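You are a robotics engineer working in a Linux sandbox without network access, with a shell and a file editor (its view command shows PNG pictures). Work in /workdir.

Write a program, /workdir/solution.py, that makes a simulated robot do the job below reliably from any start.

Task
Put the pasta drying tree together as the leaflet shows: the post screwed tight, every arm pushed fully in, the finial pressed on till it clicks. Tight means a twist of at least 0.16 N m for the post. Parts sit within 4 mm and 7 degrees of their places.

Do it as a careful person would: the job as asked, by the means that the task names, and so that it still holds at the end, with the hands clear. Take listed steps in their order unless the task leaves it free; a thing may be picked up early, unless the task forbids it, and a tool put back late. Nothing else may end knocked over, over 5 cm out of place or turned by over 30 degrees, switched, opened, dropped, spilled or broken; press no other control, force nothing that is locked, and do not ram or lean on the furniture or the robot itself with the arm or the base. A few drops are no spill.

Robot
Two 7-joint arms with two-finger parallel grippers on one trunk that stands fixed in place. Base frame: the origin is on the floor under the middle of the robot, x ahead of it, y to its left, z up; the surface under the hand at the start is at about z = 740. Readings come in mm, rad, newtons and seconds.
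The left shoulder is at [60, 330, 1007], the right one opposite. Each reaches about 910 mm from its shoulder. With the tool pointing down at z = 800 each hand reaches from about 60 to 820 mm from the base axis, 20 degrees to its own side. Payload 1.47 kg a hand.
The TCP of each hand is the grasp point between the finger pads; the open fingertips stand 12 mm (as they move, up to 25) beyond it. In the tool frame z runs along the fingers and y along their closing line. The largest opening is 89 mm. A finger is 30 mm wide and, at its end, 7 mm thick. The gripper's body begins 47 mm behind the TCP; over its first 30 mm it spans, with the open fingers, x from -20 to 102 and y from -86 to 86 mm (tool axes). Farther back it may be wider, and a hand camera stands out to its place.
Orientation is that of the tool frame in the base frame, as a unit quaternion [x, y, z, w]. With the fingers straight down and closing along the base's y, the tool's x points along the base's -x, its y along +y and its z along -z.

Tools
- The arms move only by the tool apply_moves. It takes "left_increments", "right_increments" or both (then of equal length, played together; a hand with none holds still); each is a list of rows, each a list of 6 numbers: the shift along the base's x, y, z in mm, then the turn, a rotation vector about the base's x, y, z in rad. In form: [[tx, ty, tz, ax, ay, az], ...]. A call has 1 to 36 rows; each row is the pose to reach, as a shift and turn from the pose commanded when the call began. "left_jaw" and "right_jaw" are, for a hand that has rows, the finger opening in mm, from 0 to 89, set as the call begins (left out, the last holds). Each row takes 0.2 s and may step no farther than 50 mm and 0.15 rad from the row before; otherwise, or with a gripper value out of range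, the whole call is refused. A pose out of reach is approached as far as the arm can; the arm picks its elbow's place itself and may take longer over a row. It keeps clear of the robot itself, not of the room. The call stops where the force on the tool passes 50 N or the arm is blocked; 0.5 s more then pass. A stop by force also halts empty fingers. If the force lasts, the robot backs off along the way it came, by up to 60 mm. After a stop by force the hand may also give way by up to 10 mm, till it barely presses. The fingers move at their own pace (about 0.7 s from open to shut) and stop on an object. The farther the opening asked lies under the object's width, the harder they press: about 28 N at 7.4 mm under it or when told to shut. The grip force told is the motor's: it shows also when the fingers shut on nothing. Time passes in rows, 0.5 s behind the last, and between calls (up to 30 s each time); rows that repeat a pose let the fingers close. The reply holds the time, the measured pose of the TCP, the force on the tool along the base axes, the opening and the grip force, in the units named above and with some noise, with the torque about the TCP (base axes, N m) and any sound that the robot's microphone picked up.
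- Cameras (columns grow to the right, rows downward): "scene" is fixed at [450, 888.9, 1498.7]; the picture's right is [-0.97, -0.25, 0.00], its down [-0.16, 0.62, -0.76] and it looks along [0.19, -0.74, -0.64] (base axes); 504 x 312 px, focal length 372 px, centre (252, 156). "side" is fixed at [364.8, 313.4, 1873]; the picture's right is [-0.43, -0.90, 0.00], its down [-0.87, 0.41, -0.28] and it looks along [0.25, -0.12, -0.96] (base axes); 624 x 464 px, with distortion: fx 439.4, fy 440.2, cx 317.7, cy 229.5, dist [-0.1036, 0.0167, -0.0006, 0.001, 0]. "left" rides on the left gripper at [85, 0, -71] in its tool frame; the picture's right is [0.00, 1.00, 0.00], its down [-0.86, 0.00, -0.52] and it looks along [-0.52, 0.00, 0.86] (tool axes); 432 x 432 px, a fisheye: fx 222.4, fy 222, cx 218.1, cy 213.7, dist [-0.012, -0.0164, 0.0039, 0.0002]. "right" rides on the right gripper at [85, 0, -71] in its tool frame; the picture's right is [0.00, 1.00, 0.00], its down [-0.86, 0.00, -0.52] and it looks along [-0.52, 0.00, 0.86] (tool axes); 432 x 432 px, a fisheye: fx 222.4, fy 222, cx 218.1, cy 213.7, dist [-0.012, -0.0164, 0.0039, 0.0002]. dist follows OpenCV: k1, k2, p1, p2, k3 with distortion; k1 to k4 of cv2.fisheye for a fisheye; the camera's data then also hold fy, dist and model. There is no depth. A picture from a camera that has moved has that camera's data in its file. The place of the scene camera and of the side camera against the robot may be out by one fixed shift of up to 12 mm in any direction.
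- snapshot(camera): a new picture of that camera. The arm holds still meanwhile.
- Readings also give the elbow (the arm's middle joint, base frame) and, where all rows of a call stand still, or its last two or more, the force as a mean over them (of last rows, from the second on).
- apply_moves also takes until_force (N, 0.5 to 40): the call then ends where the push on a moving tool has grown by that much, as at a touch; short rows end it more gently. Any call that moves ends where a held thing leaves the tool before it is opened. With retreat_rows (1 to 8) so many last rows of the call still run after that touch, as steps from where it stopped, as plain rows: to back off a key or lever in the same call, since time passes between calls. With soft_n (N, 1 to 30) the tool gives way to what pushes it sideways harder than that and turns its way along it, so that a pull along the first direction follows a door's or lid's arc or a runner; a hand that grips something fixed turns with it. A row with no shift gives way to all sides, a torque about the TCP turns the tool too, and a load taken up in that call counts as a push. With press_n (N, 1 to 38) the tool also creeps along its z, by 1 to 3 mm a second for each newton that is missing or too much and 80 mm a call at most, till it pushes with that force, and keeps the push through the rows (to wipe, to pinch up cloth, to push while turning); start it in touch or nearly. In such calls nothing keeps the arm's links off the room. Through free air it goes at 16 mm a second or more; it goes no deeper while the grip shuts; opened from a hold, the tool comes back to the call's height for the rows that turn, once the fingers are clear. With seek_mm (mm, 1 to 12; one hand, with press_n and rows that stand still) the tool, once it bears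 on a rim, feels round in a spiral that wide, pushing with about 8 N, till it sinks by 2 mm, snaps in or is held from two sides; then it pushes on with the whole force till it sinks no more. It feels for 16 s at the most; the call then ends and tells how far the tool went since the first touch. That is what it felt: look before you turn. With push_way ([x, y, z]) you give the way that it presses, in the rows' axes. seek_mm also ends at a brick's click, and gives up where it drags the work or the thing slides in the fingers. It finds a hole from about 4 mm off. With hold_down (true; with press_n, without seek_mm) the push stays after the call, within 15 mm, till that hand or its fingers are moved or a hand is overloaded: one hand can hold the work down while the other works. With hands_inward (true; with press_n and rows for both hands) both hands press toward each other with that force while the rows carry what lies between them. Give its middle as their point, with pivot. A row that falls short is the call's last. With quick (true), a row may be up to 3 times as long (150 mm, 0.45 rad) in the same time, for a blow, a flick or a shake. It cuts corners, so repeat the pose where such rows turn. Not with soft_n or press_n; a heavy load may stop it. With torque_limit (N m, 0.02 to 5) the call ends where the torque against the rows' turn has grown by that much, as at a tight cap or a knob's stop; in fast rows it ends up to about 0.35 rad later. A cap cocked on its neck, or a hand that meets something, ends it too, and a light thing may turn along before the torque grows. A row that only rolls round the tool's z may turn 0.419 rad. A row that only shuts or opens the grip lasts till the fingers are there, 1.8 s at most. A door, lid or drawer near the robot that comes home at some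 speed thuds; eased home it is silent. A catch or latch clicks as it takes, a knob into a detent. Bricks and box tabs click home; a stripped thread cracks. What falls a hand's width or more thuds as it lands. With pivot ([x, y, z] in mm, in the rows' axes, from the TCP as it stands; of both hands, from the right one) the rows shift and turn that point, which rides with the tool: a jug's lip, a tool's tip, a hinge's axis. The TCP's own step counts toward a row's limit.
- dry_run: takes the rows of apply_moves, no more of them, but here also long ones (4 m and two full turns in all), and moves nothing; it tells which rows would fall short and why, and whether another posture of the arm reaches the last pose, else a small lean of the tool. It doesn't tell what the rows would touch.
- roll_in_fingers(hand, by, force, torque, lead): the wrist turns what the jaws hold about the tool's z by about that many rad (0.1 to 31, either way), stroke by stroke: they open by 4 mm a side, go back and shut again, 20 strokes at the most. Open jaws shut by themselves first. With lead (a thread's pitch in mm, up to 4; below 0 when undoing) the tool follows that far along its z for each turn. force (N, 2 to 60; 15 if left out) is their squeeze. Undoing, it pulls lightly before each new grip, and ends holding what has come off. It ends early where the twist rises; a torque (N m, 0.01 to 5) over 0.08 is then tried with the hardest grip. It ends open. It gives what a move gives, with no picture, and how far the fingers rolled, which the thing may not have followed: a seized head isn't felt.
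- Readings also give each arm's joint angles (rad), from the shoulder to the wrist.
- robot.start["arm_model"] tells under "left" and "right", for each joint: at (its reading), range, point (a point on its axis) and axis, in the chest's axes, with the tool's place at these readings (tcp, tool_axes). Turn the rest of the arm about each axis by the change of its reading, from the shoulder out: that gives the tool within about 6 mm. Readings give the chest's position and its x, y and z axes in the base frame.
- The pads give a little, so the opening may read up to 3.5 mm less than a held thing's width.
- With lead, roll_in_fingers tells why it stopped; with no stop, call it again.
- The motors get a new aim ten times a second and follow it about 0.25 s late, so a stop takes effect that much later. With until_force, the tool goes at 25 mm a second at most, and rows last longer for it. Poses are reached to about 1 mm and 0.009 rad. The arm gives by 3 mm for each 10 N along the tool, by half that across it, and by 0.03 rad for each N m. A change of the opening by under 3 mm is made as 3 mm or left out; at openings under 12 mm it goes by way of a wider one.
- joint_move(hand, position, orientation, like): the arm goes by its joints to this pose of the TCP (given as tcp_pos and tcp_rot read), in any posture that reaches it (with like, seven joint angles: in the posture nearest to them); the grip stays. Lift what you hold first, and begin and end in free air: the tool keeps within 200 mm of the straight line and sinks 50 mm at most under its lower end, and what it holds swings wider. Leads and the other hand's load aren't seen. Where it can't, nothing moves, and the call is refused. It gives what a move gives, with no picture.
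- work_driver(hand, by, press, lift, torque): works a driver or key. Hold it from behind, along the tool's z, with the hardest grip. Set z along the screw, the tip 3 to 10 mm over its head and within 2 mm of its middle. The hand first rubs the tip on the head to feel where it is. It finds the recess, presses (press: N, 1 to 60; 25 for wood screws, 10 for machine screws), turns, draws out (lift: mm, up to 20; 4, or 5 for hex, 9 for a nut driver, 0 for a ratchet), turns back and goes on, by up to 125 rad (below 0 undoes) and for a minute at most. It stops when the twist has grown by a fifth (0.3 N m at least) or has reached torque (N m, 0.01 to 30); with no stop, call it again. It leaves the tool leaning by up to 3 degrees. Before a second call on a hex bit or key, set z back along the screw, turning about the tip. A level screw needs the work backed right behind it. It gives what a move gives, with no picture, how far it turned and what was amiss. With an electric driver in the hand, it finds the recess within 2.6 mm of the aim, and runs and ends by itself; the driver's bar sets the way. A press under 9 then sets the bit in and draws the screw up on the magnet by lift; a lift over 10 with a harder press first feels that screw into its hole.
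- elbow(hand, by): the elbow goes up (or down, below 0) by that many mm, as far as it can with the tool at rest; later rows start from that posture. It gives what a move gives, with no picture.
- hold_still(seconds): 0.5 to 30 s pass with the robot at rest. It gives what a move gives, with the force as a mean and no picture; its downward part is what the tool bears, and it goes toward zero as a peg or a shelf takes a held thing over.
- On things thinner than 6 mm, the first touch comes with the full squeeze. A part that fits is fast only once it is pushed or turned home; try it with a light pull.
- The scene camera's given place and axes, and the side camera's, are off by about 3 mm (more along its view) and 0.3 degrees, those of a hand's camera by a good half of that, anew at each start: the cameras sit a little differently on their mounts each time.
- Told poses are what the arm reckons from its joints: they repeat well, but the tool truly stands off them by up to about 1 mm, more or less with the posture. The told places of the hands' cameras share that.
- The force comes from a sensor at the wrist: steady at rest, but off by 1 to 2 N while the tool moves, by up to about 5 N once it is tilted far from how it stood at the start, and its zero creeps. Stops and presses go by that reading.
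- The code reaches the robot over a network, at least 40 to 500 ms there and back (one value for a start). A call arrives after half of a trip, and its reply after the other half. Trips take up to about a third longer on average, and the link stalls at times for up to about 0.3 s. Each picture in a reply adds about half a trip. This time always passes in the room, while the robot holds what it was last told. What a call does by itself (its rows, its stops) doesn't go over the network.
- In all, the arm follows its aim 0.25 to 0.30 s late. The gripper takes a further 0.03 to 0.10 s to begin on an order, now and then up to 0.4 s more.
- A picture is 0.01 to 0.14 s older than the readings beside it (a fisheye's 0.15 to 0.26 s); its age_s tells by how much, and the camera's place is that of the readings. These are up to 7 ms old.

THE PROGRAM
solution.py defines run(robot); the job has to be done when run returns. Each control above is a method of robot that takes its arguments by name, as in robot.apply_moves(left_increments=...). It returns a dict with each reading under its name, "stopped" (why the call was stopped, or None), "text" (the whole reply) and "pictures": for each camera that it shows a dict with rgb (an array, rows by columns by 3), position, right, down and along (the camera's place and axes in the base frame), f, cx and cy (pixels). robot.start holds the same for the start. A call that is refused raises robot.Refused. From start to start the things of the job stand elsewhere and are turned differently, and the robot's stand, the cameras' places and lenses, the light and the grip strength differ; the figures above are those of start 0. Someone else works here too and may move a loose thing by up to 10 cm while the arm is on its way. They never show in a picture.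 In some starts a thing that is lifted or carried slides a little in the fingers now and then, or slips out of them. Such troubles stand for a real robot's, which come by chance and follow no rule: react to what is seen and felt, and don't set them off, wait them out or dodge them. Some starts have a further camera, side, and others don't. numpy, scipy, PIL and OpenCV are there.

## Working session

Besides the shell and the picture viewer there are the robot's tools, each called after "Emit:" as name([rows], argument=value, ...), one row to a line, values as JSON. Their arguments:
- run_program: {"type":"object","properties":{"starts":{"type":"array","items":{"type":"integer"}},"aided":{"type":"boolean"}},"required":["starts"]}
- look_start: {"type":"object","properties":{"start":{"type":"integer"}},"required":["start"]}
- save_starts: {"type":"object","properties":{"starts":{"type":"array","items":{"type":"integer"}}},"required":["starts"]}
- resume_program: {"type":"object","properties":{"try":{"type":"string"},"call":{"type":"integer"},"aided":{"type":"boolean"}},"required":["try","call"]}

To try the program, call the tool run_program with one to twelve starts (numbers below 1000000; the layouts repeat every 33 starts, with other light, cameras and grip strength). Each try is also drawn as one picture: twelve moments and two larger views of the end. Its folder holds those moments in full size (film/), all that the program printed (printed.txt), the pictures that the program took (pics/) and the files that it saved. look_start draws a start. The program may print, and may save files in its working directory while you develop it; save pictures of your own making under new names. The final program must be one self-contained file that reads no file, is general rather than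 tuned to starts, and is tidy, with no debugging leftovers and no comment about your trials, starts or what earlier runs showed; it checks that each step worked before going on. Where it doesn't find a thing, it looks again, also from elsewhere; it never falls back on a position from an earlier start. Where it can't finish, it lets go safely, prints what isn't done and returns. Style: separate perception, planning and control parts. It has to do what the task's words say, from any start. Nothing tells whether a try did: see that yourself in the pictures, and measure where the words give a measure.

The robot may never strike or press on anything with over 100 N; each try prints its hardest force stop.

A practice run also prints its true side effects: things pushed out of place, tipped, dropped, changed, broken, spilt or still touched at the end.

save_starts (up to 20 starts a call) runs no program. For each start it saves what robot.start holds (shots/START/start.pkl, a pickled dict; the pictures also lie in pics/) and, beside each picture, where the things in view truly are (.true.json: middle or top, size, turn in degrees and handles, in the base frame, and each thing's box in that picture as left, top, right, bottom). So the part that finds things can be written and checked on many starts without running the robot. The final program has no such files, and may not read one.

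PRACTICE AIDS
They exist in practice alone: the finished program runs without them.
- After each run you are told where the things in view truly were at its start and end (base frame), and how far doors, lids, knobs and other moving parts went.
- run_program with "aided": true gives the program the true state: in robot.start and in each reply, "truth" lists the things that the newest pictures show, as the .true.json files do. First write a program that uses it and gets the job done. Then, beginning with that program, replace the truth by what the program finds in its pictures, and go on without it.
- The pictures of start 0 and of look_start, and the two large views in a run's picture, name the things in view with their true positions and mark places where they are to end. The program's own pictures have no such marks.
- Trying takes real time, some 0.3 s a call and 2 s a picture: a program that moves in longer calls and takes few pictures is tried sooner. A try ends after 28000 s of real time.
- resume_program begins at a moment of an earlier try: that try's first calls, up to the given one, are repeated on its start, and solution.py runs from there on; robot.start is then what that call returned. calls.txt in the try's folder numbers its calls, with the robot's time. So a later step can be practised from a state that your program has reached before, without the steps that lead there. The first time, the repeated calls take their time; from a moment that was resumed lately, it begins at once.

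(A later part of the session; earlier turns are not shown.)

```bash
cd /workdir; cat src/c_planning.py
```

```text
# =============================================================================
# Planning
# =============================================================================

ALL_ROUND = np.radians(np.arange(0, 360, 15.0))
STAGE, HOVER, GOAL = 0, 2, 5        # places on a way down
SKEWS = (-0.3, 0.3, -0.55, 0.55)    # of the jaws against a lying part that is out of reach otherwise
ARM_GRIP = 106.0                    # how far from its tip an arm is held for fitting


class Arm:
    """One arm's kinematics, for many postures at once."""

    def __init__(self, start, side):
        model = start["arm_model"][side]
        chest, origin = np.array(start["chest axes"], float).T, np.array(start["chest position"], float)
        self.zero = np.array(model["at"], float)
        self.low, self.high = np.array(model["range"], float).T + [[0.15], [-0.15]]
        self.low[3] = 0.62                                  # short of a straight elbow
        self.points = np.array(model["point"]) @ chest.T + origin
        self.axes = unit(np.array(model["axis"]) @ chest.T)
        self.tcp = chest @ model["tcp"] + origin
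        self.tool = Rotation.from_matrix(chest @ np.array(model["tool_axes"]).T).as_matrix()
        self.shoulder = self.points[1]
        self.roll_sign = np.sign(self.axes[6] @ self.tool[:, 2])

    def forward(self, joints):
        """Tool rotations and positions, and the joints' points and axes."""
        change = joints - self.zero
        rotation, shift = np.tile(np.eye(3), (len(joints), 1, 1)), np.zeros((len(joints), 3))
        points, axes = [], []
        for point, axis, angle in zip(self.points, self.axes, change.T[:, :, None, None]):
            points.append(rotation @ point + shift)
            axes.append(rotation @ axis)
            skew = np.cross(np.eye(3), axis)
            rotation = rotation @ (np.eye(3) + np.sin(angle) * skew + (1 - np.cos(angle)) * (skew @ skew))
            shift = points[-1] - rotation @ point
        return rotation @ self.tool, rotation @ self.tcp + shift, np.stack(points, 1), np.stack(axes, 1)

    def solve(self, joints, rotations, positions, steps):
        """Follow tool poses with the least joint motion, as the robot does; also tells which got there."""
        for _ in range(steps):
            rotation, position, points, axes = self.forward(joints)
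            error = np.hstack([(positions - position) / 300, turn_vector(rotations @ rotation.swapaxes(1, 2))])
            reached = length(error) < 0.005
            if reached.all():
                break
            slopes = np.concatenate([np.cross(axes, position[:, None] - points) / 300, axes], 2)
            change = (slopes @ np.linalg.solve(slopes.swapaxes(1, 2) @ slopes + 2e-3 * np.eye(6),
                                               error[..., None]))[..., 0]
            joints = joints + change / np.maximum(1, np.abs(change).max(1, keepdims=True) / 0.45)
        return joints, reached

    def strain(self, joints):
        """How awkward postures are; infinite beyond the joints' ranges."""
        room = np.minimum(joints - self.low, self.high - joints)
        cost = 1.5 * (ramp(room, 0.4, 0) ** 2).sum(1) + np.abs(joints) @ (0.05, 0, 0.25, 0, 0.15, 0, 0)
        return np.where(room.min(1) > 0, cost, np.inf)

    def postures(self, rotations, positions):
        """For each tool pose, a few elbow-up postures that take it, and whether they do."""
        bearing = heading_of(positions - 200 * rotations[..., 2] - self.shoulder) * self.axes[0, 2]
        seeds = np.array([(-0.6 * swing, 0.3, swing, 1.5, 0, 1.2, 0) for swing in (0, -0.7, 0.7)])
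        joints = (seeds + np.multiply.outer(bearing, np.eye(7)[0])[:, None]).reshape(-1, 7)
        rotations, positions = np.repeat(rotations, 3, 0), np.repeat(positions, 3, 0)
        local = self.forward(joints)[0].swapaxes(1, 2) @ rotations
        joints[:, 6] += self.roll_sign * np.arctan2(local[:, 1, 0] - local[:, 0, 1], local[:, 0, 0] + local[:, 1, 1])
        joints, reached = self.solve(joints, rotations, positions, 16)
        joints[:, ::2] = wrap(joints[:, ::2])
        return joints.reshape(-1, 3, 7), reached.reshape(-1, 3)

    def balls(self, joints, tool_balls):
        """Balls in the base frame that cover the links, the hand and what it holds."""
        rotation, position, points, axes = self.forward(joints)
        shoulder, upper, elbow, wrist, flange = (points[:, index] for index in (1, 2, 3, 4, 6))
        forearm = axes[:, 4] * np.sign(((wrist - elbow) * axes[:, 4]).sum(1, keepdims=True))
        centres = [shoulder + part * (upper - shoulder) for part in (0, 0.3, 0.55, 0.8)] + [elbow]
        centres += [wrist - back * forearm for back in (280, 210, 140, 70, 0)]
        centres += [flange - back * rotation[..., 2] for back in (97, 48)]
        radii = np.tile([105.0, 90, 62, 70, 115, 70, 55, 60, 85, 85, 60, 45], (len(joints), 1))
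        return np.concatenate([np.dstack([np.stack(centres, 1), radii]),
                               place_balls(tool_balls, rotation, position)], 1)


class Space:
    """What an arm must keep clear of. It may come close to the parts in near, and touch those in without."""

    def __init__(self, world, other_arm, near=(), without=()):
        self.other_arm = other_arm
        self.close = [Solid((TABLE - 500) * UP, np.eye(3), (3000, 3000, 500), 1)] + world.rests()
        self.wary = world.furniture()
        for part in world.parts("loose", "fitted"):
            if part in without:
                continue
            if part in near or (part.shape is DOWEL and part.state == "loose"):
                self.close += part.solids(1 if part in near else 2.5)
            else:
                self.wary += part.solids(5)

    def gaps(self, balls):
        """The least gap of each set of balls to anything, and to the things to be wary of."""
        flat = balls.reshape(-1, 4)
        to_arm = (cdist(flat[:, :3], self.other_arm[:, :3]) - self.other_arm[:, 3]).min(1) - flat[:, 3] - 12
        wary = np.minimum(self.least_gap(self.wary, flat), to_arm).reshape(balls.shape[:-1]).min(-1)
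        return np.minimum(wary, self.least_gap(self.close, flat).reshape(balls.shape[:-1]).min(-1)), wary

    @staticmethod
    def least_gap(solids, balls, far=60.0):
        least = np.full(len(balls), far)
        for solid in solids:
            near = length(balls[:, :3] - solid.centre) - balls[:, 3] < length(solid.half) + solid.room + far
            least[near] = np.minimum(least[near], solid.gap(balls[near]))
        return least


@dataclass(frozen=True, eq=False)
class Path:
    """Tool positions to go through at one rotation, and the postures at the first and the last of them."""
    cost: float
    index: int
    rotation: np.ndarray
    positions: np.ndarray
    first: np.ndarray
    last: np.ndarray


def choose_path(hand, space, tool_balls, rotations, tracks, costs):
    """The best of many tracks, each with its rotation and cost, that is in reach and clear; or None."""
    arm = hand.arm
    wrists = tracks - 247 * rotations[:, None, :, 2]
    index = np.flatnonzero((length(wrists - arm.shoulder).max(1) < 715) & np.isfinite(costs))
    if len(index):
        gaps, berths = space.gaps(place_balls(tool_balls, rotations[index, None], tracks[index]))
        clear = gaps.min(1) > 0
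        index, costs = index[clear], (costs[index] + ramp(berths.min(1), 30, 0))[clear]
    if not len(index):
        return None
    first, reached = arm.postures(rotations[index], tracks[index, 0])
    index, costs = (np.repeat(values, 3)[reached.ravel()] for values in (index, costs))
    first = joints = first[reached]
    strain = np.zeros(len(first))
    for step in range(tracks.shape[1]):
        if len(index):
            joints, reached = arm.solve(joints, rotations[index], tracks[index, step], 10)
            gaps, berths = space.gaps(arm.balls(joints, tool_balls[:0]))
            strain = np.maximum(strain, arm.strain(joints) + ramp(berths, 40, 0))
            keep = reached & (gaps > 0) & np.isfinite(strain)
            index, costs, first, joints, strain = (a[keep] for a in (index, costs, first, joints, strain))
    if not len(index):
        return None
    costs = costs + strain + 0.06 * np.abs(first - hand.joints).sum(1)
    best = costs.argmin()
    return Path(costs[best], index[best], rotations[index[best]], tracks[index[best]], first[best], joints[best])


def plan_travel(world, hand, start, goal, space, tool_balls, rng):
    """Postures that lead from one posture to another in straight, clear joint moves, or None.

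    The hand stays over all loose things or over the lower of its two ends, and a load keeps over the table.
    """
    arm, ends = hand.arm, np.array([start, goal])
    end_balls = arm.balls(ends, tool_balls)
    end_gaps = space.gaps(end_balls)[0]
    floor = min(world.loose_top(), (end_balls[..., 2] - end_balls[..., 3]).min()) - 20

    def clear(a, b):
        joints = np.linspace(a, b, int(np.abs(b - a) @ (40, 40, 30, 30, 20, 20, 8)) + 3)
        balls = arm.balls(joints, tool_balls)
        needed = np.minimum(25, (end_gaps - 3 + 50 * cdist(joints, ends)).min(1))
        return (space.gaps(balls)[0] > needed).all() and (balls[..., 2] - balls[..., 3]).min() > floor

    if clear(start, goal):
        return split_travel(arm, [start, goal])
    blends = start + np.multiply.outer(np.linspace(0, 1, 5), goal - start)
    rotations, positions = arm.forward(blends)[:2]
    inward = unit((arm.shoulder - positions) * (1, 1, 0))
    nodes = [ends, [hand.lookout], blends[rng.integers(5, size=30)] + rng.normal(0, 0.35, (30, 7))]
    for up, back in ((70, 0), (60, 70), (160, 0), (160, 60), (160, 170), (280, 0), (280, 150)):
        joints, reached = arm.solve(blends, rotations, positions + up * UP + back * inward, 12)
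        nodes.append(joints[reached])
    nodes = np.vstack(nodes)
    usable = (space.gaps(arm.balls(nodes, tool_balls))[0] > 20) & np.isfinite(arm.strain(nodes))
    nodes = np.vstack([ends, nodes[2:][usable[2:]]])
    costs = cdist(nodes, nodes, "chebyshev") + 0.3 * cdist(nodes, nodes) + 0.5
    if hand.part:
        costs[:, 2:] += 3 * ramp(world.inside_table(arm.forward(nodes[2:])[1]), 50, -10)
    queue, reached = [(0.0, 0.0, [0])], set()
    while queue:
        _, cost, route = heapq.heappop(queue)
        if route[-1] in reached or (len(route) > 1 and not clear(*nodes[route[-2:]])):
            continue
        if route[-1] == 1:
            return split_travel(arm, nodes[route])
        reached.add(route[-1])
        for node in set(range(len(nodes))) - reached:
            so_far = cost + costs[route[-1], node]
            heapq.heappush(queue, (so_far + costs[node, 1] * (node != 1), so_far, route + [node]))
    return None


def split_travel(arm, postures):
    """The same joint path in pieces that each keep near a straight line, as a joint move must."""
    pieces = []
    for a, b in zip(postures[:-1], postures[1:]):
        track = arm.forward(np.linspace(a, b, 15))[1]
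        stray = length(track - np.linspace(track[0], track[-1], 15)).max()
        if stray > 130 or track[:, 2].min() < track[[0, -1], 2].min() - 30:
            pieces += split_travel(arm, [a, (a + b) / 2, b])
        else:
            pieces.append(b)
    return pieces


@dataclass(frozen=True)
class Hold:
    """A way to take a part between the pads."""
    along: float        # where on its axis
    width: float        # how thick it is there
    opening: float      # of the jaws on the way in
    tilt: float         # of the hand, in degrees
    drop: float         # how far the pads' lowest corner is under that place
    sense: int = 0      # of a lying part: whether the camera is toward its top (1) or its foot (-1)
    skew: float = 0.0   # of the jaws against a lying part, which turns as they shut
    cost: float = 0.0

    def pad_point(self):
        """The point of the tool that goes onto the part's axis."""
        sine, cosine = abs(np.sin(np.radians(self.tilt))), np.cos(np.radians(self.tilt))
        inward = min(FINGER_WIDTH / 2, self.drop / (2 * sine + 1e-9))
        return np.array([np.sign(self.tilt) * (inward - FINGER_WIDTH / 2), 0,
                         fingertip(self.width) - (self.drop - inward * sine) / cosine])

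    def in_hand(self):
        """The part's pose in the tool frame, once it is held."""
        rotation = pointing(0.0, np.radians(self.tilt))
        axis = rotation.T @ (self.sense * X if self.sense else UP)
        return Pose(self.pad_point() - self.along * axis, axis)

    def centred(self, pose):
        """A part's pose in the tool frame after the jaws have shut on it."""
        axis = unit(pose.axis * (1, 0, 1))
        return Pose(pose.point(self.along) * (1, 0, 1) - self.along * axis, axis)

    def tool_poses(self, pose):
        """The rotations and positions of the tool that give this hold, and what each costs."""
        if self.sense:
            rolls = np.radians([0, -8, 8, -16, 16, -24, 24])
            plain = pointing(heading_of(self.sense * pose.axis), np.radians(self.tilt))
            rotations = turn(self.skew * UP) @ turn(np.outer(rolls, pose.axis)) @ plain
            costs = 3 * np.abs(rolls)
        else:
            rotations = pointing(ALL_ROUND, np.radians(self.tilt))
            costs = np.zeros(len(rotations))
        return rotations, pose.point(self.along) - rotations @ self.pad_point(), costs + self.cost


def holds_for(part, purpose):
    """Ways to take a part as it stands or lies, cheapest first: to "fit" it or only to "shift" it."""
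    shape, holds = part.shape, []
    if shape is BASE:
        holds = [Hold(36, 8, 30, tilt, 7.5, cost=abs(tilt) / 30) for tilt in (0, 12, 24, -15)]
    elif shape is DOWEL and purpose == "fit":
        holds = [Hold(along, 12, 28, tilt, drop, sense, cost=abs(tilt - 45) / 20 + (11 - drop) / 4)
                 for tilt in (45, 35, 55) for drop in (11, 8, 4.5)
                 for along, sense in ((DOWEL.length - ARM_GRIP, 1), (ARM_GRIP, -1))]
    elif shape is DOWEL:
        holds = [Hold(80 + off, 12, 28, tilt, drop, sense, cost=abs(tilt) / 15 + abs(off) / 30 + (9 - drop) / 5)
                 for tilt in (0, 10, -10, 25, 45, 60) for off in (0, -25, 25, -68, 68) for drop in (9, 4)
                 for sense in (1, -1)]
        holds += [Hold(80 + off, 12, 64, tilt, 4, sense, skew, cost=4 + tilt / 60 + abs(off) / 30 + 2 * abs(skew))
                  for tilt in (40, 60) for off in (0, -45, 45) for sense in (1, -1) for skew in SKEWS + (-0.9, 0.9)]
    elif part.pose.upright:
        along, width = {POST: (102, 42), HEAD: (144, 42), FINIAL: (24, 32)}[shape]
        drop = 14 if shape is HEAD else 11
        holds = [Hold(along, width, width + 24, tilt, drop, cost=abs(tilt - 5) / 45)
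                 for tilt in (0, 15, -15, 30, 45, -35, 58)]
    else:
        along, width = {POST: (55, 36), HEAD: (95, 42), FINIAL: (24, 32)}[shape]
        drops = (11,) if shape is FINIAL else (15, 10)
        if purpose == "fit":
            holds = [Hold(along, width, width + 26, tilt, drop, -int(np.sign(tilt)),
< truncated lines 282-297 >
...otations[..., 2])


def tool_pose(in_hand, pose, closing):
    """The tool's rotation and position that give a held part this pose, its jaws along closing."""
    rotation = frame(pose.axis, closing) @ frame(in_hand.axis, Y).T
    return rotation, pose.foot - rotation @ in_hand.foot


def pushed_arm():
    """The pose, in the tool frame, of an arm whose outer end the shut fingers push with their edge."""
    outward = pointing(0.0, np.pi / 4).T @ -X
    return Pose(np.array([FINGER_WIDTH / 2, 0, fingertip(0)]) - DOWEL.length * outward, outward)


PUSHING = pushed_arm()


def tip_first(shape, in_hand):
    """An arm is the same at both ends; call the end that stands out before the fingers its foot."""
    return in_hand.reversed(shape.length) if shape is DOWEL and in_hand.axis[0] > 0 else in_hand


def way_down(positions, backs, stage, hover):
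    """Tracks down to tool positions along these directions, from a stage by way of a hover height."""
    stage = max(stage, hover)
    rises = np.array([stage, (stage + hover) / 2, hover, 0.6 * hover, 0.25 * hover, 0])
    return positions[:, None] + rises[:, None] * (backs / backs[..., 2:])[..., None, :]


def holder_height(world):
    """The height of the TCP of a hand that holds the head by its top and can turn over the fitted arms."""
    tops = [arm.pose.foot[2] + DOWEL.radius + 2 + fingertip(2 * HEAD.radius) for arm in world.fitted_arms()]
    return max([HEAD_TOP + 4] + tops)


def plan_site(world, shoulders):
    """Where the base should stand so that both hands reach over it, and the parts in its way there."""
    start = world.base.pose.foot[:2]
    sites = np.vstack([start, grid((380, 680), (-220, 221), 10.0).reshape(-1, 2)])
    reach = cdist(sites, shoulders[:, :2]).max(1)
    overhang = np.maximum(BASE.radius + 5 - world.inside_table(sites), 0)
    shift = length(sites - start)
    costs = ((np.maximum(reach - 585, 0) / 22) ** 2 + overhang / 6 + 2 * ramp(sites[:, 0], 470, 400)
             + 1.2 * (shift > 0) + shift / 400 + 100 * (reach > 636) + 100 * (overhang > 45))
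    track = start + np.linspace(0, 1, 16)[:, None, None] * (sites - start)
    discs = np.concatenate([track, np.broadcast_to((TABLE + 15, BASE.radius), track.shape)], -1)

    def gaps(solids):
        return np.min([solid.gap(discs) for solid in solids], 0)

    def hits(solids):
        gap = gaps(solids)
        return gap.min(0) < np.minimum(10, gap[0] - 1)

    arms = [solid for arm in world.arms if arm.state == "loose" for solid in arm.solids(0)]
    costs += 100 * hits(world.furniture() + world.rests() + arms)
    if arms:
        costs += 2 * ramp(gaps(arms)[-1], 70, 0)
    blocked = {part: hits(part.solids(0)) for part in world.parts("loose") if part.shape in (POST, HEAD, FINIAL)}
    if world.finial in blocked:
        blocked[world.finial] |= length(sites - world.finial.middle[:2]) < 150
    best = np.argmin(costs + 2.5 * sum(blocked.values()))
    return at_height(sites[best], TABLE), [part for part in blocked if blocked[part][best]], costs[best] < 100


def free_slots(world):
    """Poses of an arm on the rests that are not taken."""
    taken = [arm.middle for arm in world.parts("loose") if arm.shape is DOWEL]
    return [pose for slot in world.slots if all(length(slot.point(DOWEL.length / 2) - middle) > 20 for middle in taken)
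            for pose in (slot, slot.reversed(DOWEL.length))]


def free_places(world, part, way, shoulder, keep_clear, count=70):
    """Poses of a part that rests this way, clear of everything and of some discs (x, y, radius), best first."""
    shape, (height, lying) = part.shape, way
    spots = grid((300, 800), (-440, 441), 20.0).reshape(-1, 2)
    swings = np.array([0, -0.7, 0.7, -1.3, 1.3, -1.8, 1.8] if lying else [0.0])
    spots, swings = np.repeat(spots, len(swings), 0), np.tile(swings, len(spots))
    axes = level(heading_of(shoulder[:2] - spots) + swings) if lying else np.tile(UP, (len(spots), 1))
    feet = np.column_stack([spots, np.full(len(spots), height)]) - shape.length / 2 * axes
    points = feet[:, None] + np.linspace(0.1, 0.9, 5)[:, None] * shape.length * axes[:, None]
    balls = np.dstack([points, np.full(points.shape[:2], shape.radius)])
    solids = world.furniture() + world.rests() + [
        solid for other in world.parts("loose", "fitted") if other is not part for solid in other.solids(0)]
    gaps = [solid.gap(balls) for solid in solids] + [world.inside_table(points) - shape.radius - 10]
    gaps += [length(points[..., :2] - disc[:2]) - disc[2] - shape.radius + 20 for disc in keep_clear]
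    gaps = np.min(gaps, (0, 2))
    costs = (length(spots - part.middle[:2]) / 500 + 1.5 * ramp(gaps, 70, 20) + 0.3 * np.abs(swings)
             + 3 * ramp(length(spots - shoulder[:2]), 560, 760))
    marks, chosen = np.column_stack([spots, 100 * swings]), []
    for index in np.argsort(costs):
        if gaps[index] > 20 and len(chosen) < count and all(length(marks[index] - marks[chosen]) > 45):
            chosen.append(index)
    return [Pose(feet[index], axes[index]) for index in chosen]


@dataclass(frozen=True, eq=False)
class Grasp:
    cost: float
    hand: object
    part: Part
    hold: Hold
    path: Path


@dataclass(frozen=True, eq=False)
class Station:
    """How the hands share the fitting of arms: one holds the head, the other comes from this heading."""
    cost: float
    holder: object
    holder_path: Path
    heading: float

    def holder_balls(self):
        holder = self.holder
        return holder.balls() if holder.busy else holder.arm.balls(self.holder_path.last[None], hand_balls(62))[0]


class Planner:
    """Chooses hands, holds and ways. A hand that need not stay where it is counts as parked."""

    def __init__(self, world):
        self.world = world
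        self.tries = Counter()
        self.rng = np.random.default_rng(0)

    def space(self, hand, near=(), without=()):
        other = hand.other
        return Space(self.world, other.balls(None if other.stays else other.lookout), near, without)

    def travel(self, hand, joints):
        """Postures that lead to this one, by way of the lookout if need be; or None."""
        space, balls = Space(self.world, hand.other.balls()), hand.tool_balls()
        for stops in ([joints], [joints], [hand.lookout, joints], [joints], [hand.lookout, joints]):
            legs = [plan_travel(self.world, hand, start, goal, space, balls, self.rng)
                    for start, goal in zip([hand.joints] + stops, stops)]
            if all(legs):
                return sum(legs, [])
        return None

    def way_to_view(self, hand, spot):
        """To where the hand's camera is at this spot and looks down."""
        rotations = pointing(ALL_ROUND, CAMERA_TILT)
        return choose_path(hand, self.space(hand), hand.tool_balls(), rotations,
                           (spot - rotations @ CAMERA_IN_TOOL)[:, None], np.zeros(len(rotations)))

    def way_to_survey(self, hand, arms, headings_used):
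        """To where the camera looks down on the tree from a new side, with few of these arms behind the fingers."""
        headings, backs = np.tile(ALL_ROUND, 2), np.repeat([30, 100], len(ALL_ROUND))
        rotations = pointing(headings, CAMERA_TILT)
        spots = self.world.on_axis(HEAD_TOP + 200) - backs[:, None] * level(headings)
        costs = backs / 35 + 8 * np.mean([level(headings) @ arm.pose.axis < -0.75 for arm in arms], 0)
        for used in headings_used:
            costs += 4 * ramp(np.abs(wrap(headings - used)), 0.9, 0.3)
        return choose_path(hand, self.space(hand), hand.tool_balls(), rotations,
                           (spots - rotations @ CAMERA_IN_TOOL)[:, None], costs)

    def way_to_take(self, hand, part, hold, drag=None, only=None):
        rotations, positions, costs = hold.tool_poses(part.pose)
        if only is not None:
            costs = np.where(np.arange(len(costs)) == only, costs, np.inf)
        stage = 80 if part.shape is HEAD else self.world.loose_top() - part.pose.point(hold.along)[2] + hold.drop
        tracks = way_down(positions, way_back(rotations), stage, 58 if part.shape is HEAD else 50)
        if drag is not None:
            tracks = np.hstack([tracks, positions[:, None] + np.outer((0.33, 0.67, 1), drag), tracks[:, :1] + drag])
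        space = self.space(hand, [part] + (self.world.tree() if part.astray else []))
        return choose_path(hand, space, hand_balls(hold.opening), rotations, tracks, costs)

    def way_to_set(self, hand, shape, in_hand, pose, depth=0.0):
        """Down with a held part to this pose, over a pin that long, and away from it with open jaws."""
        rotations, positions = tool_pose(in_hand, pose, level(ALL_ROUND) @ pose.rotation.T)
        usable = rotations[:, 2, 2] < -0.05
        top = pose.point(shape.length)[2] + (0 if pose.upright else shape.radius)
        backs = np.where(usable[:, None], way_back(rotations), UP)
        tracks = np.hstack([way_down(positions, UP, self.world.loose_top() - pose.foot[2], depth + 28),
                            way_down(positions, backs, 0, top - positions[0, 2] + 45)[:, HOVER + 1:1:-1]])
        return choose_path(hand, self.space(hand, self.world.tree()), hand_balls(2 * shape.radius + 18),
                           rotations, tracks, np.where(usable, 2 * np.abs(rotations[:, 2, 1]), np.inf))

    def way_from_above(self, hand, height, headings=ALL_ROUND, tilt=0.0):
        """Straight down over the tree, the camera toward one of these headings, with the other hand out of the way."""
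        world = self.world
        top = max([world.loose_top()] + [part.pose.point(part.shape.length)[2] + 10 for part in world.tree()])
        rotations = pointing(headings, tilt)
        spots = world.on_axis(height) - (fingertip(0) + FINIAL.radius) * (rotations[:, :, 2] + UP)
        space = Space(world, hand.other.balls(hand.other.lookout), world.tree())
        return choose_path(hand, space, hand_balls(62), rotations, way_down(spots, UP, top + 25 - height, 20),
                           np.zeros(len(headings)))

    def way_to_brace(self, hand):
        """Down with shut fingers to just over the base's rim, where that is over the table."""
        tilts = np.radians([45, 55, 65])
        rotations = np.concatenate([pointing(ALL_ROUND + np.pi, tilt) for tilt in tilts])
        spots = np.tile(self.world.on_axis(BASE_TOP + 4) + 80 * level(ALL_ROUND), (len(tilts), 1))
        positions = spots - rotations @ (-FINGER_WIDTH / 2, 0, fingertip(0))
        costs = np.where(self.world.inside_table(spots) > 10, 0.0, np.inf)
        return choose_path(hand, self.space(hand, [self.world.base]), hand_balls(0), rotations,
                           way_down(positions, way_back(rotations), 70, 30), costs)

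    def way_to_hole(self, hand, in_hand, hole, station):
        """In with an arm, or behind one, from outside the circle of the others; then up, and aside to look at it."""
        world = self.world
        outward, across = level(station.heading), level(station.heading + np.pi / 2)
        rotation, position = tool_pose(in_hand, world.arm_pose(hole, station.heading), across)
        run, leave = 60 if in_hand is PUSHING else 205, 35 * way_back(rotation)
        tracks = position + np.array([np.vstack([np.outer((1, 0.75, 0.5, 0.3, 0.15, 0), run * outward), leave,
                                                 leave + 15 * UP + 65 * outward + aside * across])
                                      for aside in (-80, 80)])
        space = Space(world, station.holder_balls(), world.tree(), world.fitted_arms())
        return choose_path(hand, space, hand_balls(30), np.array([rotation] * 2), tracks,
                           1.5 * ramp(world.inside_table(tracks[:, STAGE]), 30, -70))

    def station(self, hand, in_hand, holes):
        """The best way for this hand to fit arms to these holes while the other holds the head, or None."""
        stations, toward = [], heading_of(hand.arm.shoulder - self.world.on_axis(0))
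        for heading in toward + np.radians(np.arange(-75, 76, 15)):
            if held := self.way_from_above(hand.other, holder_height(self.world), np.array([heading + np.pi])):
                station = Station(held.cost, hand.other, held, heading)
                paths = [self.way_to_hole(hand, in_hand, hole, station) for hole in (holes[0], holes[-1])]
                if all(paths):
                    stations.append(replace(station, cost=held.cost + max(path.cost for path in paths)))
        return min(stations, key=lambda station: station.cost, default=None)

    def grasp(self, part, purpose, hands, onward=None, drag=None):
        """The cheapest grasp of a part from which onward(hand, in_hand) finds a way too, or None."""
        best = None
        for hold, hand in itertools.product(holds_for(part, purpose), hands):
            if best and best.cost < hold.cost + 1:
                break
            path = self.way_to_take(hand, part, hold, drag)
            further = path and (onward(hand, tip_first(part.shape, hold.in_hand())) if onward else path)
            if further:
                across = ramp(part.middle[1] * np.sign(hand.arm.shoulder[1]), 50, -250)
                cost = path.cost + (further.cost if onward else 0) + 2 * across + 0.7 * self.tries[hand, part, hold]
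                if (best is None or cost < best.cost) and self.leads_out(hand, part, hold, path):
                    best = Grasp(cost, hand, part, hold, path)
        return best

    def leads_out(self, hand, part, hold, path):
        """Whether the arm gets from the start of this path to its lookout with the part in the hand."""
        balls = hand_balls(hold.opening)
        if part.shape is not BASE:
            balls = np.vstack([balls, part_balls(part.shape, hold.in_hand())])
        space = self.space(hand, without=[part])
        return (space.gaps(hand.arm.balls(path.first[None], balls))[0] > 5
                and plan_travel(self.world, hand, path.first, hand.lookout, space, balls, self.rng))

    def way_to_rest(self, hand, part, in_hand, keep_clear, for_good=False):
        """The way with a held part to a free place, and that place; unless for good, it can be taken again there."""
        world, shape = self.world, part.shape
        for rank, way in enumerate(RESTING[shape][:2]):
            if shape is DOWEL and rank == 0:
                poses = free_slots(world)
            else:
                poses = free_places(world, part, way, hand.arm.shoulder, keep_clear)
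            for pose in poses:
                path, trial = self.way_to_set(hand, shape, in_hand, pose), Part(shape, pose)
                if path and (for_good or any(self.way_to_take(taker, trial, hold)
                                             for hold in holds_for(trial, "fit") for taker in (hand, hand.other))):
                    return replace(path, cost=path.cost + 4 * rank), pose
        return None, None
```

```bash
cd /workdir; cat src/d_control.py; cat dev/hooks.py
```

```text
# =============================================================================
# Control
# =============================================================================

class Hand:
    """Moves one arm, and keeps track of what its gripper holds."""

    def __init__(self, robot, side, readings):
        self.robot, self.side, self.readings = robot, side, readings
        self.arm = Arm(robot.start, side)
        self.other = None
        self.camera_place = CAMERA_IN_TOOL
        self.commanded = None       # rotation and position, while they are known
        self.width = None           # of what the jaws are shut on
        self.part = None            # that it carries
        self.in_hand = None         # that part's pose in the tool frame
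        self.way_out = []           # tool poses that lead back to free air, the nearest last
        self.busy = False           # whether it works on the tree together with the other hand
        self.clicked = False
        rotation = pointing(0.0, CAMERA_TILT)
        position = np.array([390, 0.88 * self.arm.shoulder[1], TABLE + 510]) - rotation @ CAMERA_IN_TOOL
        self.lookout = self.arm.postures(rotation[None], position[None])[0][0, 0]

    def reading(self, name):
        return np.array(self.readings[f"{self.side}_{name}"], float)

    position = property(lambda self: self.reading("tcp_pos"))
    rotation = property(lambda self: Rotation.from_quat(self.reading("tcp_rot")).as_matrix())
    joints = property(lambda self: self.reading("joint angles"))
    opening = property(lambda self: float(np.clip(self.reading("gripper_width"), 0, 89)))
    force = property(lambda self: self.reading("contact_force"))
    torque = property(lambda self: self.reading("ft_torque"))
    aim = property(lambda self: self.commanded or (self.rotation, self.position))
    stays = property(lambda self: self.busy or self.part is not None)
    parked = property(lambda self: np.abs(self.joints - self.lookout).max() < 0.25)
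    held_pose = property(lambda self: self.in_hand.moved(self.rotation, self.position))

    def short_of(self, seat):
        """How far the held part still has to go along its axis to take this pose."""
        return (self.held_pose.foot - seat.foot) @ seat.axis

    def tool_balls(self):
        balls = hand_balls(self.opening)
        return np.vstack([balls, part_balls(self.part.shape, self.in_hand)]) if self.part else balls

    def balls(self, joints=None):
        return self.arm.balls((self.joints if joints is None else joints)[None], self.tool_balls())[0]

    def call(self, control, **arguments):
        try:
            reply = getattr(self.robot, control)(**arguments)
        except self.robot.Refused as refusal:
            raise Refusal(f"the {self.side} arm refused: {refusal}") from refusal
        self.readings.update(reply)
        self.clicked |= any(sound in str(reply.get("heard")) for sound in ("snap", "click"))
        if self.part and self.opening < self.width - 4.5:
            part, self.part = self.part, None
            part.lose()
            raise Slip(part, self.held_pose.foot)
        return reply

    def picture(self):
        return self.call("snapshot", camera=self.side)["pictures"][self.side]

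    def run(self, rows, jaw=None, **options):
        """Play rows, which count from the commanded pose; returns why they were stopped, or None."""
        rows, before, self.commanded = np.asarray(rows, float), self.commanded, None
        if jaw is not None:
            options[f"{self.side}_jaw"] = float(jaw)
        stopped = self.call("apply_moves", **{f"{self.side}_increments": rows.tolist()}, **options)["stopped"]
        if before and not stopped and length(before[1] + rows[-1, :3] - self.position) < 12:
            self.commanded = turn(rows[-1, 3:]) @ before[0], before[1] + rows[-1, :3]
        elif before or stopped or rows.any():
            self.commanded = self.rotation, self.position
        return stopped

    def move(self, rotation, position, pace=0.7):
        """Go straight to a pose, starting and ending gently. After a press, the first go falls short."""
        for goes_left in (0,) if self.commanded else (2, 1, 0):
            step = np.append(position - self.aim[1], turn_vector(rotation @ self.aim[0].T))
            count = int(np.clip(np.ceil(1.5 * max(length(step[:3]) / 48, length(step[3:]) / 0.145) / pace), 1, 35))
            share = np.append(np.arange(1, count + 1) / count, 1)
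            stopped = self.run(np.outer(share ** 2 * (3 - 2 * share), step))
            if stopped or not goes_left or length(position - self.position) < 3:
                break
            self.commanded = None
        if stopped or length(position - self.position) > 15:
            raise Setback(f"the {self.side} hand was held up ({stopped or 'out of reach'})")

    def advance(self, rotation, position):
        """Move, and remember the way back."""
        self.way_out.append(self.aim)
        self.move(rotation, position)

    def shift(self, vector):
        self.run([np.append(vector, np.zeros(3))])

    def feel(self, goal, force, *slow):
        """Go toward a position until a touch, slowly in these ranges of the way left; tells whether it touched."""
        way = goal - self.aim[1]
        left = np.linspace(length(way), 0, 200)
        paces = np.full(len(left), 5.0)
        for low, high in slow:
            paces[(left >= low) & (left <= high)] = 1.0
        rows = np.cumsum(length(way) / len(left) / paces)
        count = int(np.clip(np.ceil(rows[-1]), 1, 35))
        shares = np.interp(np.linspace(0, rows[-1], count + 1)[1:], rows, np.linspace(0, 1, len(left)))
        return bool(self.run(np.outer(np.append(shares, 1), np.append(way, np.zeros(3))), until_force=force))

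    def press(self, way, force, **options):
        """Push with this force. The commanded pose then lies deeper than the tool by an unknown amount."""
        if not self.run(np.zeros((5, 6)), press_n=force, push_way=list(map(float, way)), **options):
            self.commanded = None

    def roll(self, angle, step=0.4, **options):
        """Turn about the vertical through the TCP, with the tool pointing straight down."""
        count = int(np.clip(np.ceil(abs(angle) / step), 1, 35))
        rows = np.outer(np.append(np.arange(1, count + 1), count) * angle / count, np.append(np.zeros(3), UP))
        return self.run(rows, **options) if abs(angle) > 0.005 else None

    def roll_room(self, direction):
        """How far the wrist can still roll counterclockwise (1) or clockwise (-1), seen from above."""
        wrist = self.joints[6]
        room = wrist - self.arm.low[6] if direction * self.arm.roll_sign > 0 else self.arm.high[6] - wrist
        return max(room - 0.12, 0.0)

    def set_jaw(self, opening):
        for _ in range(3):
            if abs(self.opening - opening) >= 4:
                self.run(np.zeros((1, 6)), opening)

    def grip(self, width, name):
        """Shut the jaws on a thing this wide."""
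        self.width = width
        self.run(np.zeros((1, 6)), 0)
        for _ in range(3):
            if self.opening > width + 1.5:
                self.run(np.zeros((1, 6)), 0)
        if not width - 4 < self.opening < width + 2.5:
            raise Setback(f"the {self.side} hand did not get hold of the {name}")

    def release(self):
        width, self.width, self.part = self.width, None, None
        if width is not None:
            self.set_jaw(min(max(width, self.opening) + 18, 89))
            if self.commanded:
                self.commanded = self.rotation, self.position       # the arm lets up as the jaws open

    def withdraw(self):
        """Let go of anything that it does not carry, and go back to free air the way it came."""
        self.busy = False
        if not self.part:
            self.release()
        while self.way_out:
            self.move(*self.way_out.pop())

    def go_by_joints(self, joints, halvings=3):
        """Go to a posture; a move that the robot refuses as a whole is made in halves."""
        rotation, position = (value[0] for value in self.arm.forward(joints[None])[:2])
        self.commanded = None
        try:
            reply = self.call("joint_move", hand=self.side, position=position.tolist(), like=joints.tolist(),
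                              orientation=Rotation.from_matrix(rotation).as_quat().tolist())
        except Refusal:
            if not halvings:
                raise
            self.go_by_joints((self.joints + joints) / 2, halvings - 1)
            return self.go_by_joints(joints, halvings - 1)
        if reply["stopped"]:
            raise Setback(f"the {self.side} arm was held up ({reply['stopped']})")
        self.commanded = rotation, position


# dev hooks: log, record, replay.  /workdir/dev/resume.json = {"try":..., "call":...} replays that try's replies first
import pickle as _pk, json as _js, os as _os, time as _tm, traceback as _tb, functools as _ft
np.set_printoptions(precision=1, suppress=True, linewidth=220)
_T={}; _N=[0]; _clock=[0]
import builtins as _bi
_LOG=[None]
def _L(*a):
    if _LOG[0] is None: _LOG[0]=open(_T.get('logfile','log.txt'),'w')
    _bi.print(f'[{_N[0]} {_clock[0]:.0f}]',*a,flush=True,file=_LOG[0])
def print(*a,**k):
    _L('>>>',*a)
    if not str(a[0]).startswith('Arm '): _bi.print(*a,**k)
class _Rec:
    def __init__(s,robot,replay=None,upto=None):
        s.r=robot; s.old=[]; s.f=open('rec.pkl','wb') if robot else None
        s.Refused=robot.Refused if robot else type('Refused',(Exception,),{})
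        if replay:
            with open(f'/workdir/runs/{replay}/rec.pkl','rb') as f:
                try:
                    while True: s.old.append(_pk.load(f))
                except EOFError: pass
            s.start=s.old.pop(0)
            if upto is not None: s.old=[o for o in s.old if o[3]<=upto]
        else: s.start=robot.start
        if s.f: _pk.dump(s.start,s.f)
        s.note(s.start)
    def note(s,r):
        _clock[0]=r.get('clock',_clock[0])
        if r.get('truth'): _T['all']=r['truth']
    def __getattr__(s,name):
        def call(**k):
            if s.old:
                n0,k0,r,_N[0]=s.old.pop(0)
                if n0!=name: raise SystemExit(f'replay diverged at {_N[0]}: {n0} vs {name}')
            elif s.r is None: raise SystemExit('replay ended')
            else:
                try: r=getattr(s.r,name)(**k); _N[0]+=1
                except s.Refused as e: r=str(e)
            if s.f: _pk.dump((name,k,r,_N[0]),s.f); s.f.flush()
            if isinstance(r,str): _L('REFUSED',name,r,{a:np.array(b) for a,b in k.items() if 'incr' not in a}); raise s.Refused(r)
            s.note(r)
            h=k.get('hand') or k.get('camera') or ('left' if 'left_increments' in k else 'right')
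            if name=='snapshot': _L('  snap',h); _T['pic']=r['pictures'][h]
            else: _L(' ',h[0].upper(),'J' if name=='joint_move' else len(k[h+'_increments']),np.array(r[h+'_tcp_pos']),'F',np.array(r[h+'_contact_force']),'Tz',r[h+'_ft_torque'][2],'w',r[h+'_gripper_width'],*[f'{a[:6]}={b}' for a,b in k.items() if a in('until_force','press_n','seek_mm','torque_limit')],'STOP '+r['stopped'][:70] if r['stopped'] else '','HEARD '+str(r['heard']) if r.get('heard') else '',
                *(['Jerr',np.abs(np.array(r[h+'_joint angles'])-k['like']).max().round(2)] if name=='joint_move' else []))
            return r
        return call
_NAME={'base':'round tree base','post':'post','head':'drilled head','finial':'ball finial','arm':'dowel arm'}
def _err(shape,pose):
    c=pose.point(19 if shape is BASE else shape.length/2); C=[np.array(t['centre']) for t in _T.get('all',[]) if t['name']==_NAME[shape.name]]
    return '' if not C else 'ERR '+str(min((c-x for x in C),key=length))
def _wrap(owner,name,after):
    f=owner[name] if isinstance(owner,dict) else getattr(owner,name)
    def g(*a,**k):
        r=f(*a,**k); after(r,*a,**k); return r
    owner.__setitem__(name,g) if isinstance(owner,dict) else setattr(owner,name,staticmethod(g) if isinstance(owner.__dict__[name],staticmethod) else g)
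_quiet=[0]
def _fp(r,views,shape,pose,ways,pivot=None,span=None):
    if _T.get('show'): _T['show'](_N[0],views,shape,pose,r)
    if not _quiet[0]: _L('    fit',shape.name,'share %.2f'%r[1],'moved',r[0].foot-pose.foot,'turn %.1f'%np.degrees(length(r[0].axis-pose.axis)),'at',r[0].foot,_err(shape,r[0]))
_wrap(globals(),'fit_part',_fp)
_find=find_parts
def find_parts(views,shape,spots,height,lying,count=1):
    _quiet[0]+=1; r=_find(views,shape,spots,height,lying,count); _quiet[0]-=1
    _L('    find',shape.name,round(height),*[f'| {s:.2f} {p.point(shape.length/2)[:2]} {_err(shape,p)}' for s,p in r]); return r
_wrap(globals(),'fit_hole',lambda r,v,p,k,h:_L('    hole',k,'turn %.1f rise %.1f share %.2f'%(np.degrees(r[0]-h),r[1],r[2])))
_wrap(globals(),'find_hole_pattern',lambda r,*a:_L('    pattern %.0f margin %.2f'%(np.degrees(r[0]),r[1]),[t['yaw']+180 for t in _T.get('all',[]) if 'head' in t['name']]))
_wrap(globals(),'find_camera_place',lambda r,*a:_L('    camera',r))
_wrap(globals(),'find_table_edges',lambda r,*a:_L('    edges',np.array(r)))
_wrap(globals(),'find_leaflet',lambda r,*a:_L('    leaflet',r))
_wrap(globals(),'find_arm_pattern',lambda r,v,w:_L('    armpattern %.0f was %.0f'%(np.degrees(r[0]),np.degrees(w.hole_heading)%360),r[1]))
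_wrap(globals(),'plan_site',lambda r,w,s:_L('site',w.base.pose.foot,'->',r[0],[p.shape.name for p in r[1]],r[2]))
_wrap(Eyes,'locate_arm',lambda r,s,v,a:_L('    arm',a.hole,r and round(a.stands_out(r),1)))
_wrap(Eyes,'survey',lambda r,s,v:_L('    survey',{a.hole:round(float(p),1) for a,p in r.items()},_err(BASE,s.world.base.pose)))
_wrap(Eyes,'triangulate',lambda r,s,v,p:_L('    triangulated',p.shape.name,p.middle,p.pose.axis*100,_err(p.shape,p.pose)))
_wrap(Job,'touch_top',lambda r,*a:_L('    proud',r))
_wrap(Job,'push_in',lambda r,h,*a:_L('    short %.1f'%r,h.part.shape.name))
def _before(owner,name,say):
    f=getattr(owner,name)
    def g(*a,**k): _L(*say(*a,**k)); return f(*a,**k)
    setattr(owner,name,g)
_before(Job,'close_on',lambda s,g,drag=None:('GRASP',g.hand.side,g.part.shape.name,g.part.middle,'tilt',g.hold.tilt,'drop',g.hold.drop,'sense',g.hold.sense,'cost %.1f'%g.cost))
for _n in('take_stock','stand_post','screw_post','fit_head','fit_arm','push_arm','fit_finial','press_finial','look_over','inspect','finish','tighten','shift'): _before(Job,_n,lambda s,*a,_n=_n,**k:('==',_n))
if _os.path.exists('/workdir/dev/stress.json') and not _T.get('replay'):
    _SP=_js.load(open('/workdir/dev/stress.json')); _SC=Counter(); _SK={}
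    _take=Job.take
    def _take2(s,g):
        n=g.part.shape.name; _SC[n]+=1; _SK.clear()
        if _SC[n] in _SP.get(n,{}).get('pin',[]): _SK['pin']=s.world
        if _SC[n] in _SP.get(n,{}).get('carries',[]):
            _SK['left']=int(np.random.default_rng(int(abs(g.part.middle[0])*10)).integers(*_SP[n]['calls']))
        return _take(s,g)
    Job.take=_take2
    _hcall=Hand.call
    def _hcall2(s,control,**k):
        r=_hcall(s,control,**k)
        if s.part and control!='snapshot' and 'pin' in _SK and _SK['pin'].base.pose is not None:
            f=s.held_pose.foot; d=length((f-_SK['pin'].base.pose.foot)[:2]); sh=s.part.shape
            if (d<12 if sh is DOWEL else d<1.5 and f[2]<{POST:BASE_TOP,HEAD:SHOULDER,FINIAL:HEAD_TOP}[sh]+60): _SK['left']=1
        if s.part and control!='snapshot' and 'left' in _SK:
            _SK['left']-=1
            if _SK['left']<=0:
                _SK.clear(); _L('!!! test drop',s.part.shape.name); _bi.print('(test drop)')
                for jaw in (min(s.width+22,89),0): _hcall(s,'apply_moves',**{s.side+'_increments':[[0.]*6]*2,s.side+'_jaw':float(jaw)})
        return r
    Hand.call=_hcall2
_run=run
def run(robot):
    cfg=_js.load(open('/workdir/dev/resume.json')) if 'arm_model' not in robot.start else {}
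    _run(_Rec(robot,cfg.get('try'),cfg.get('call')))
```

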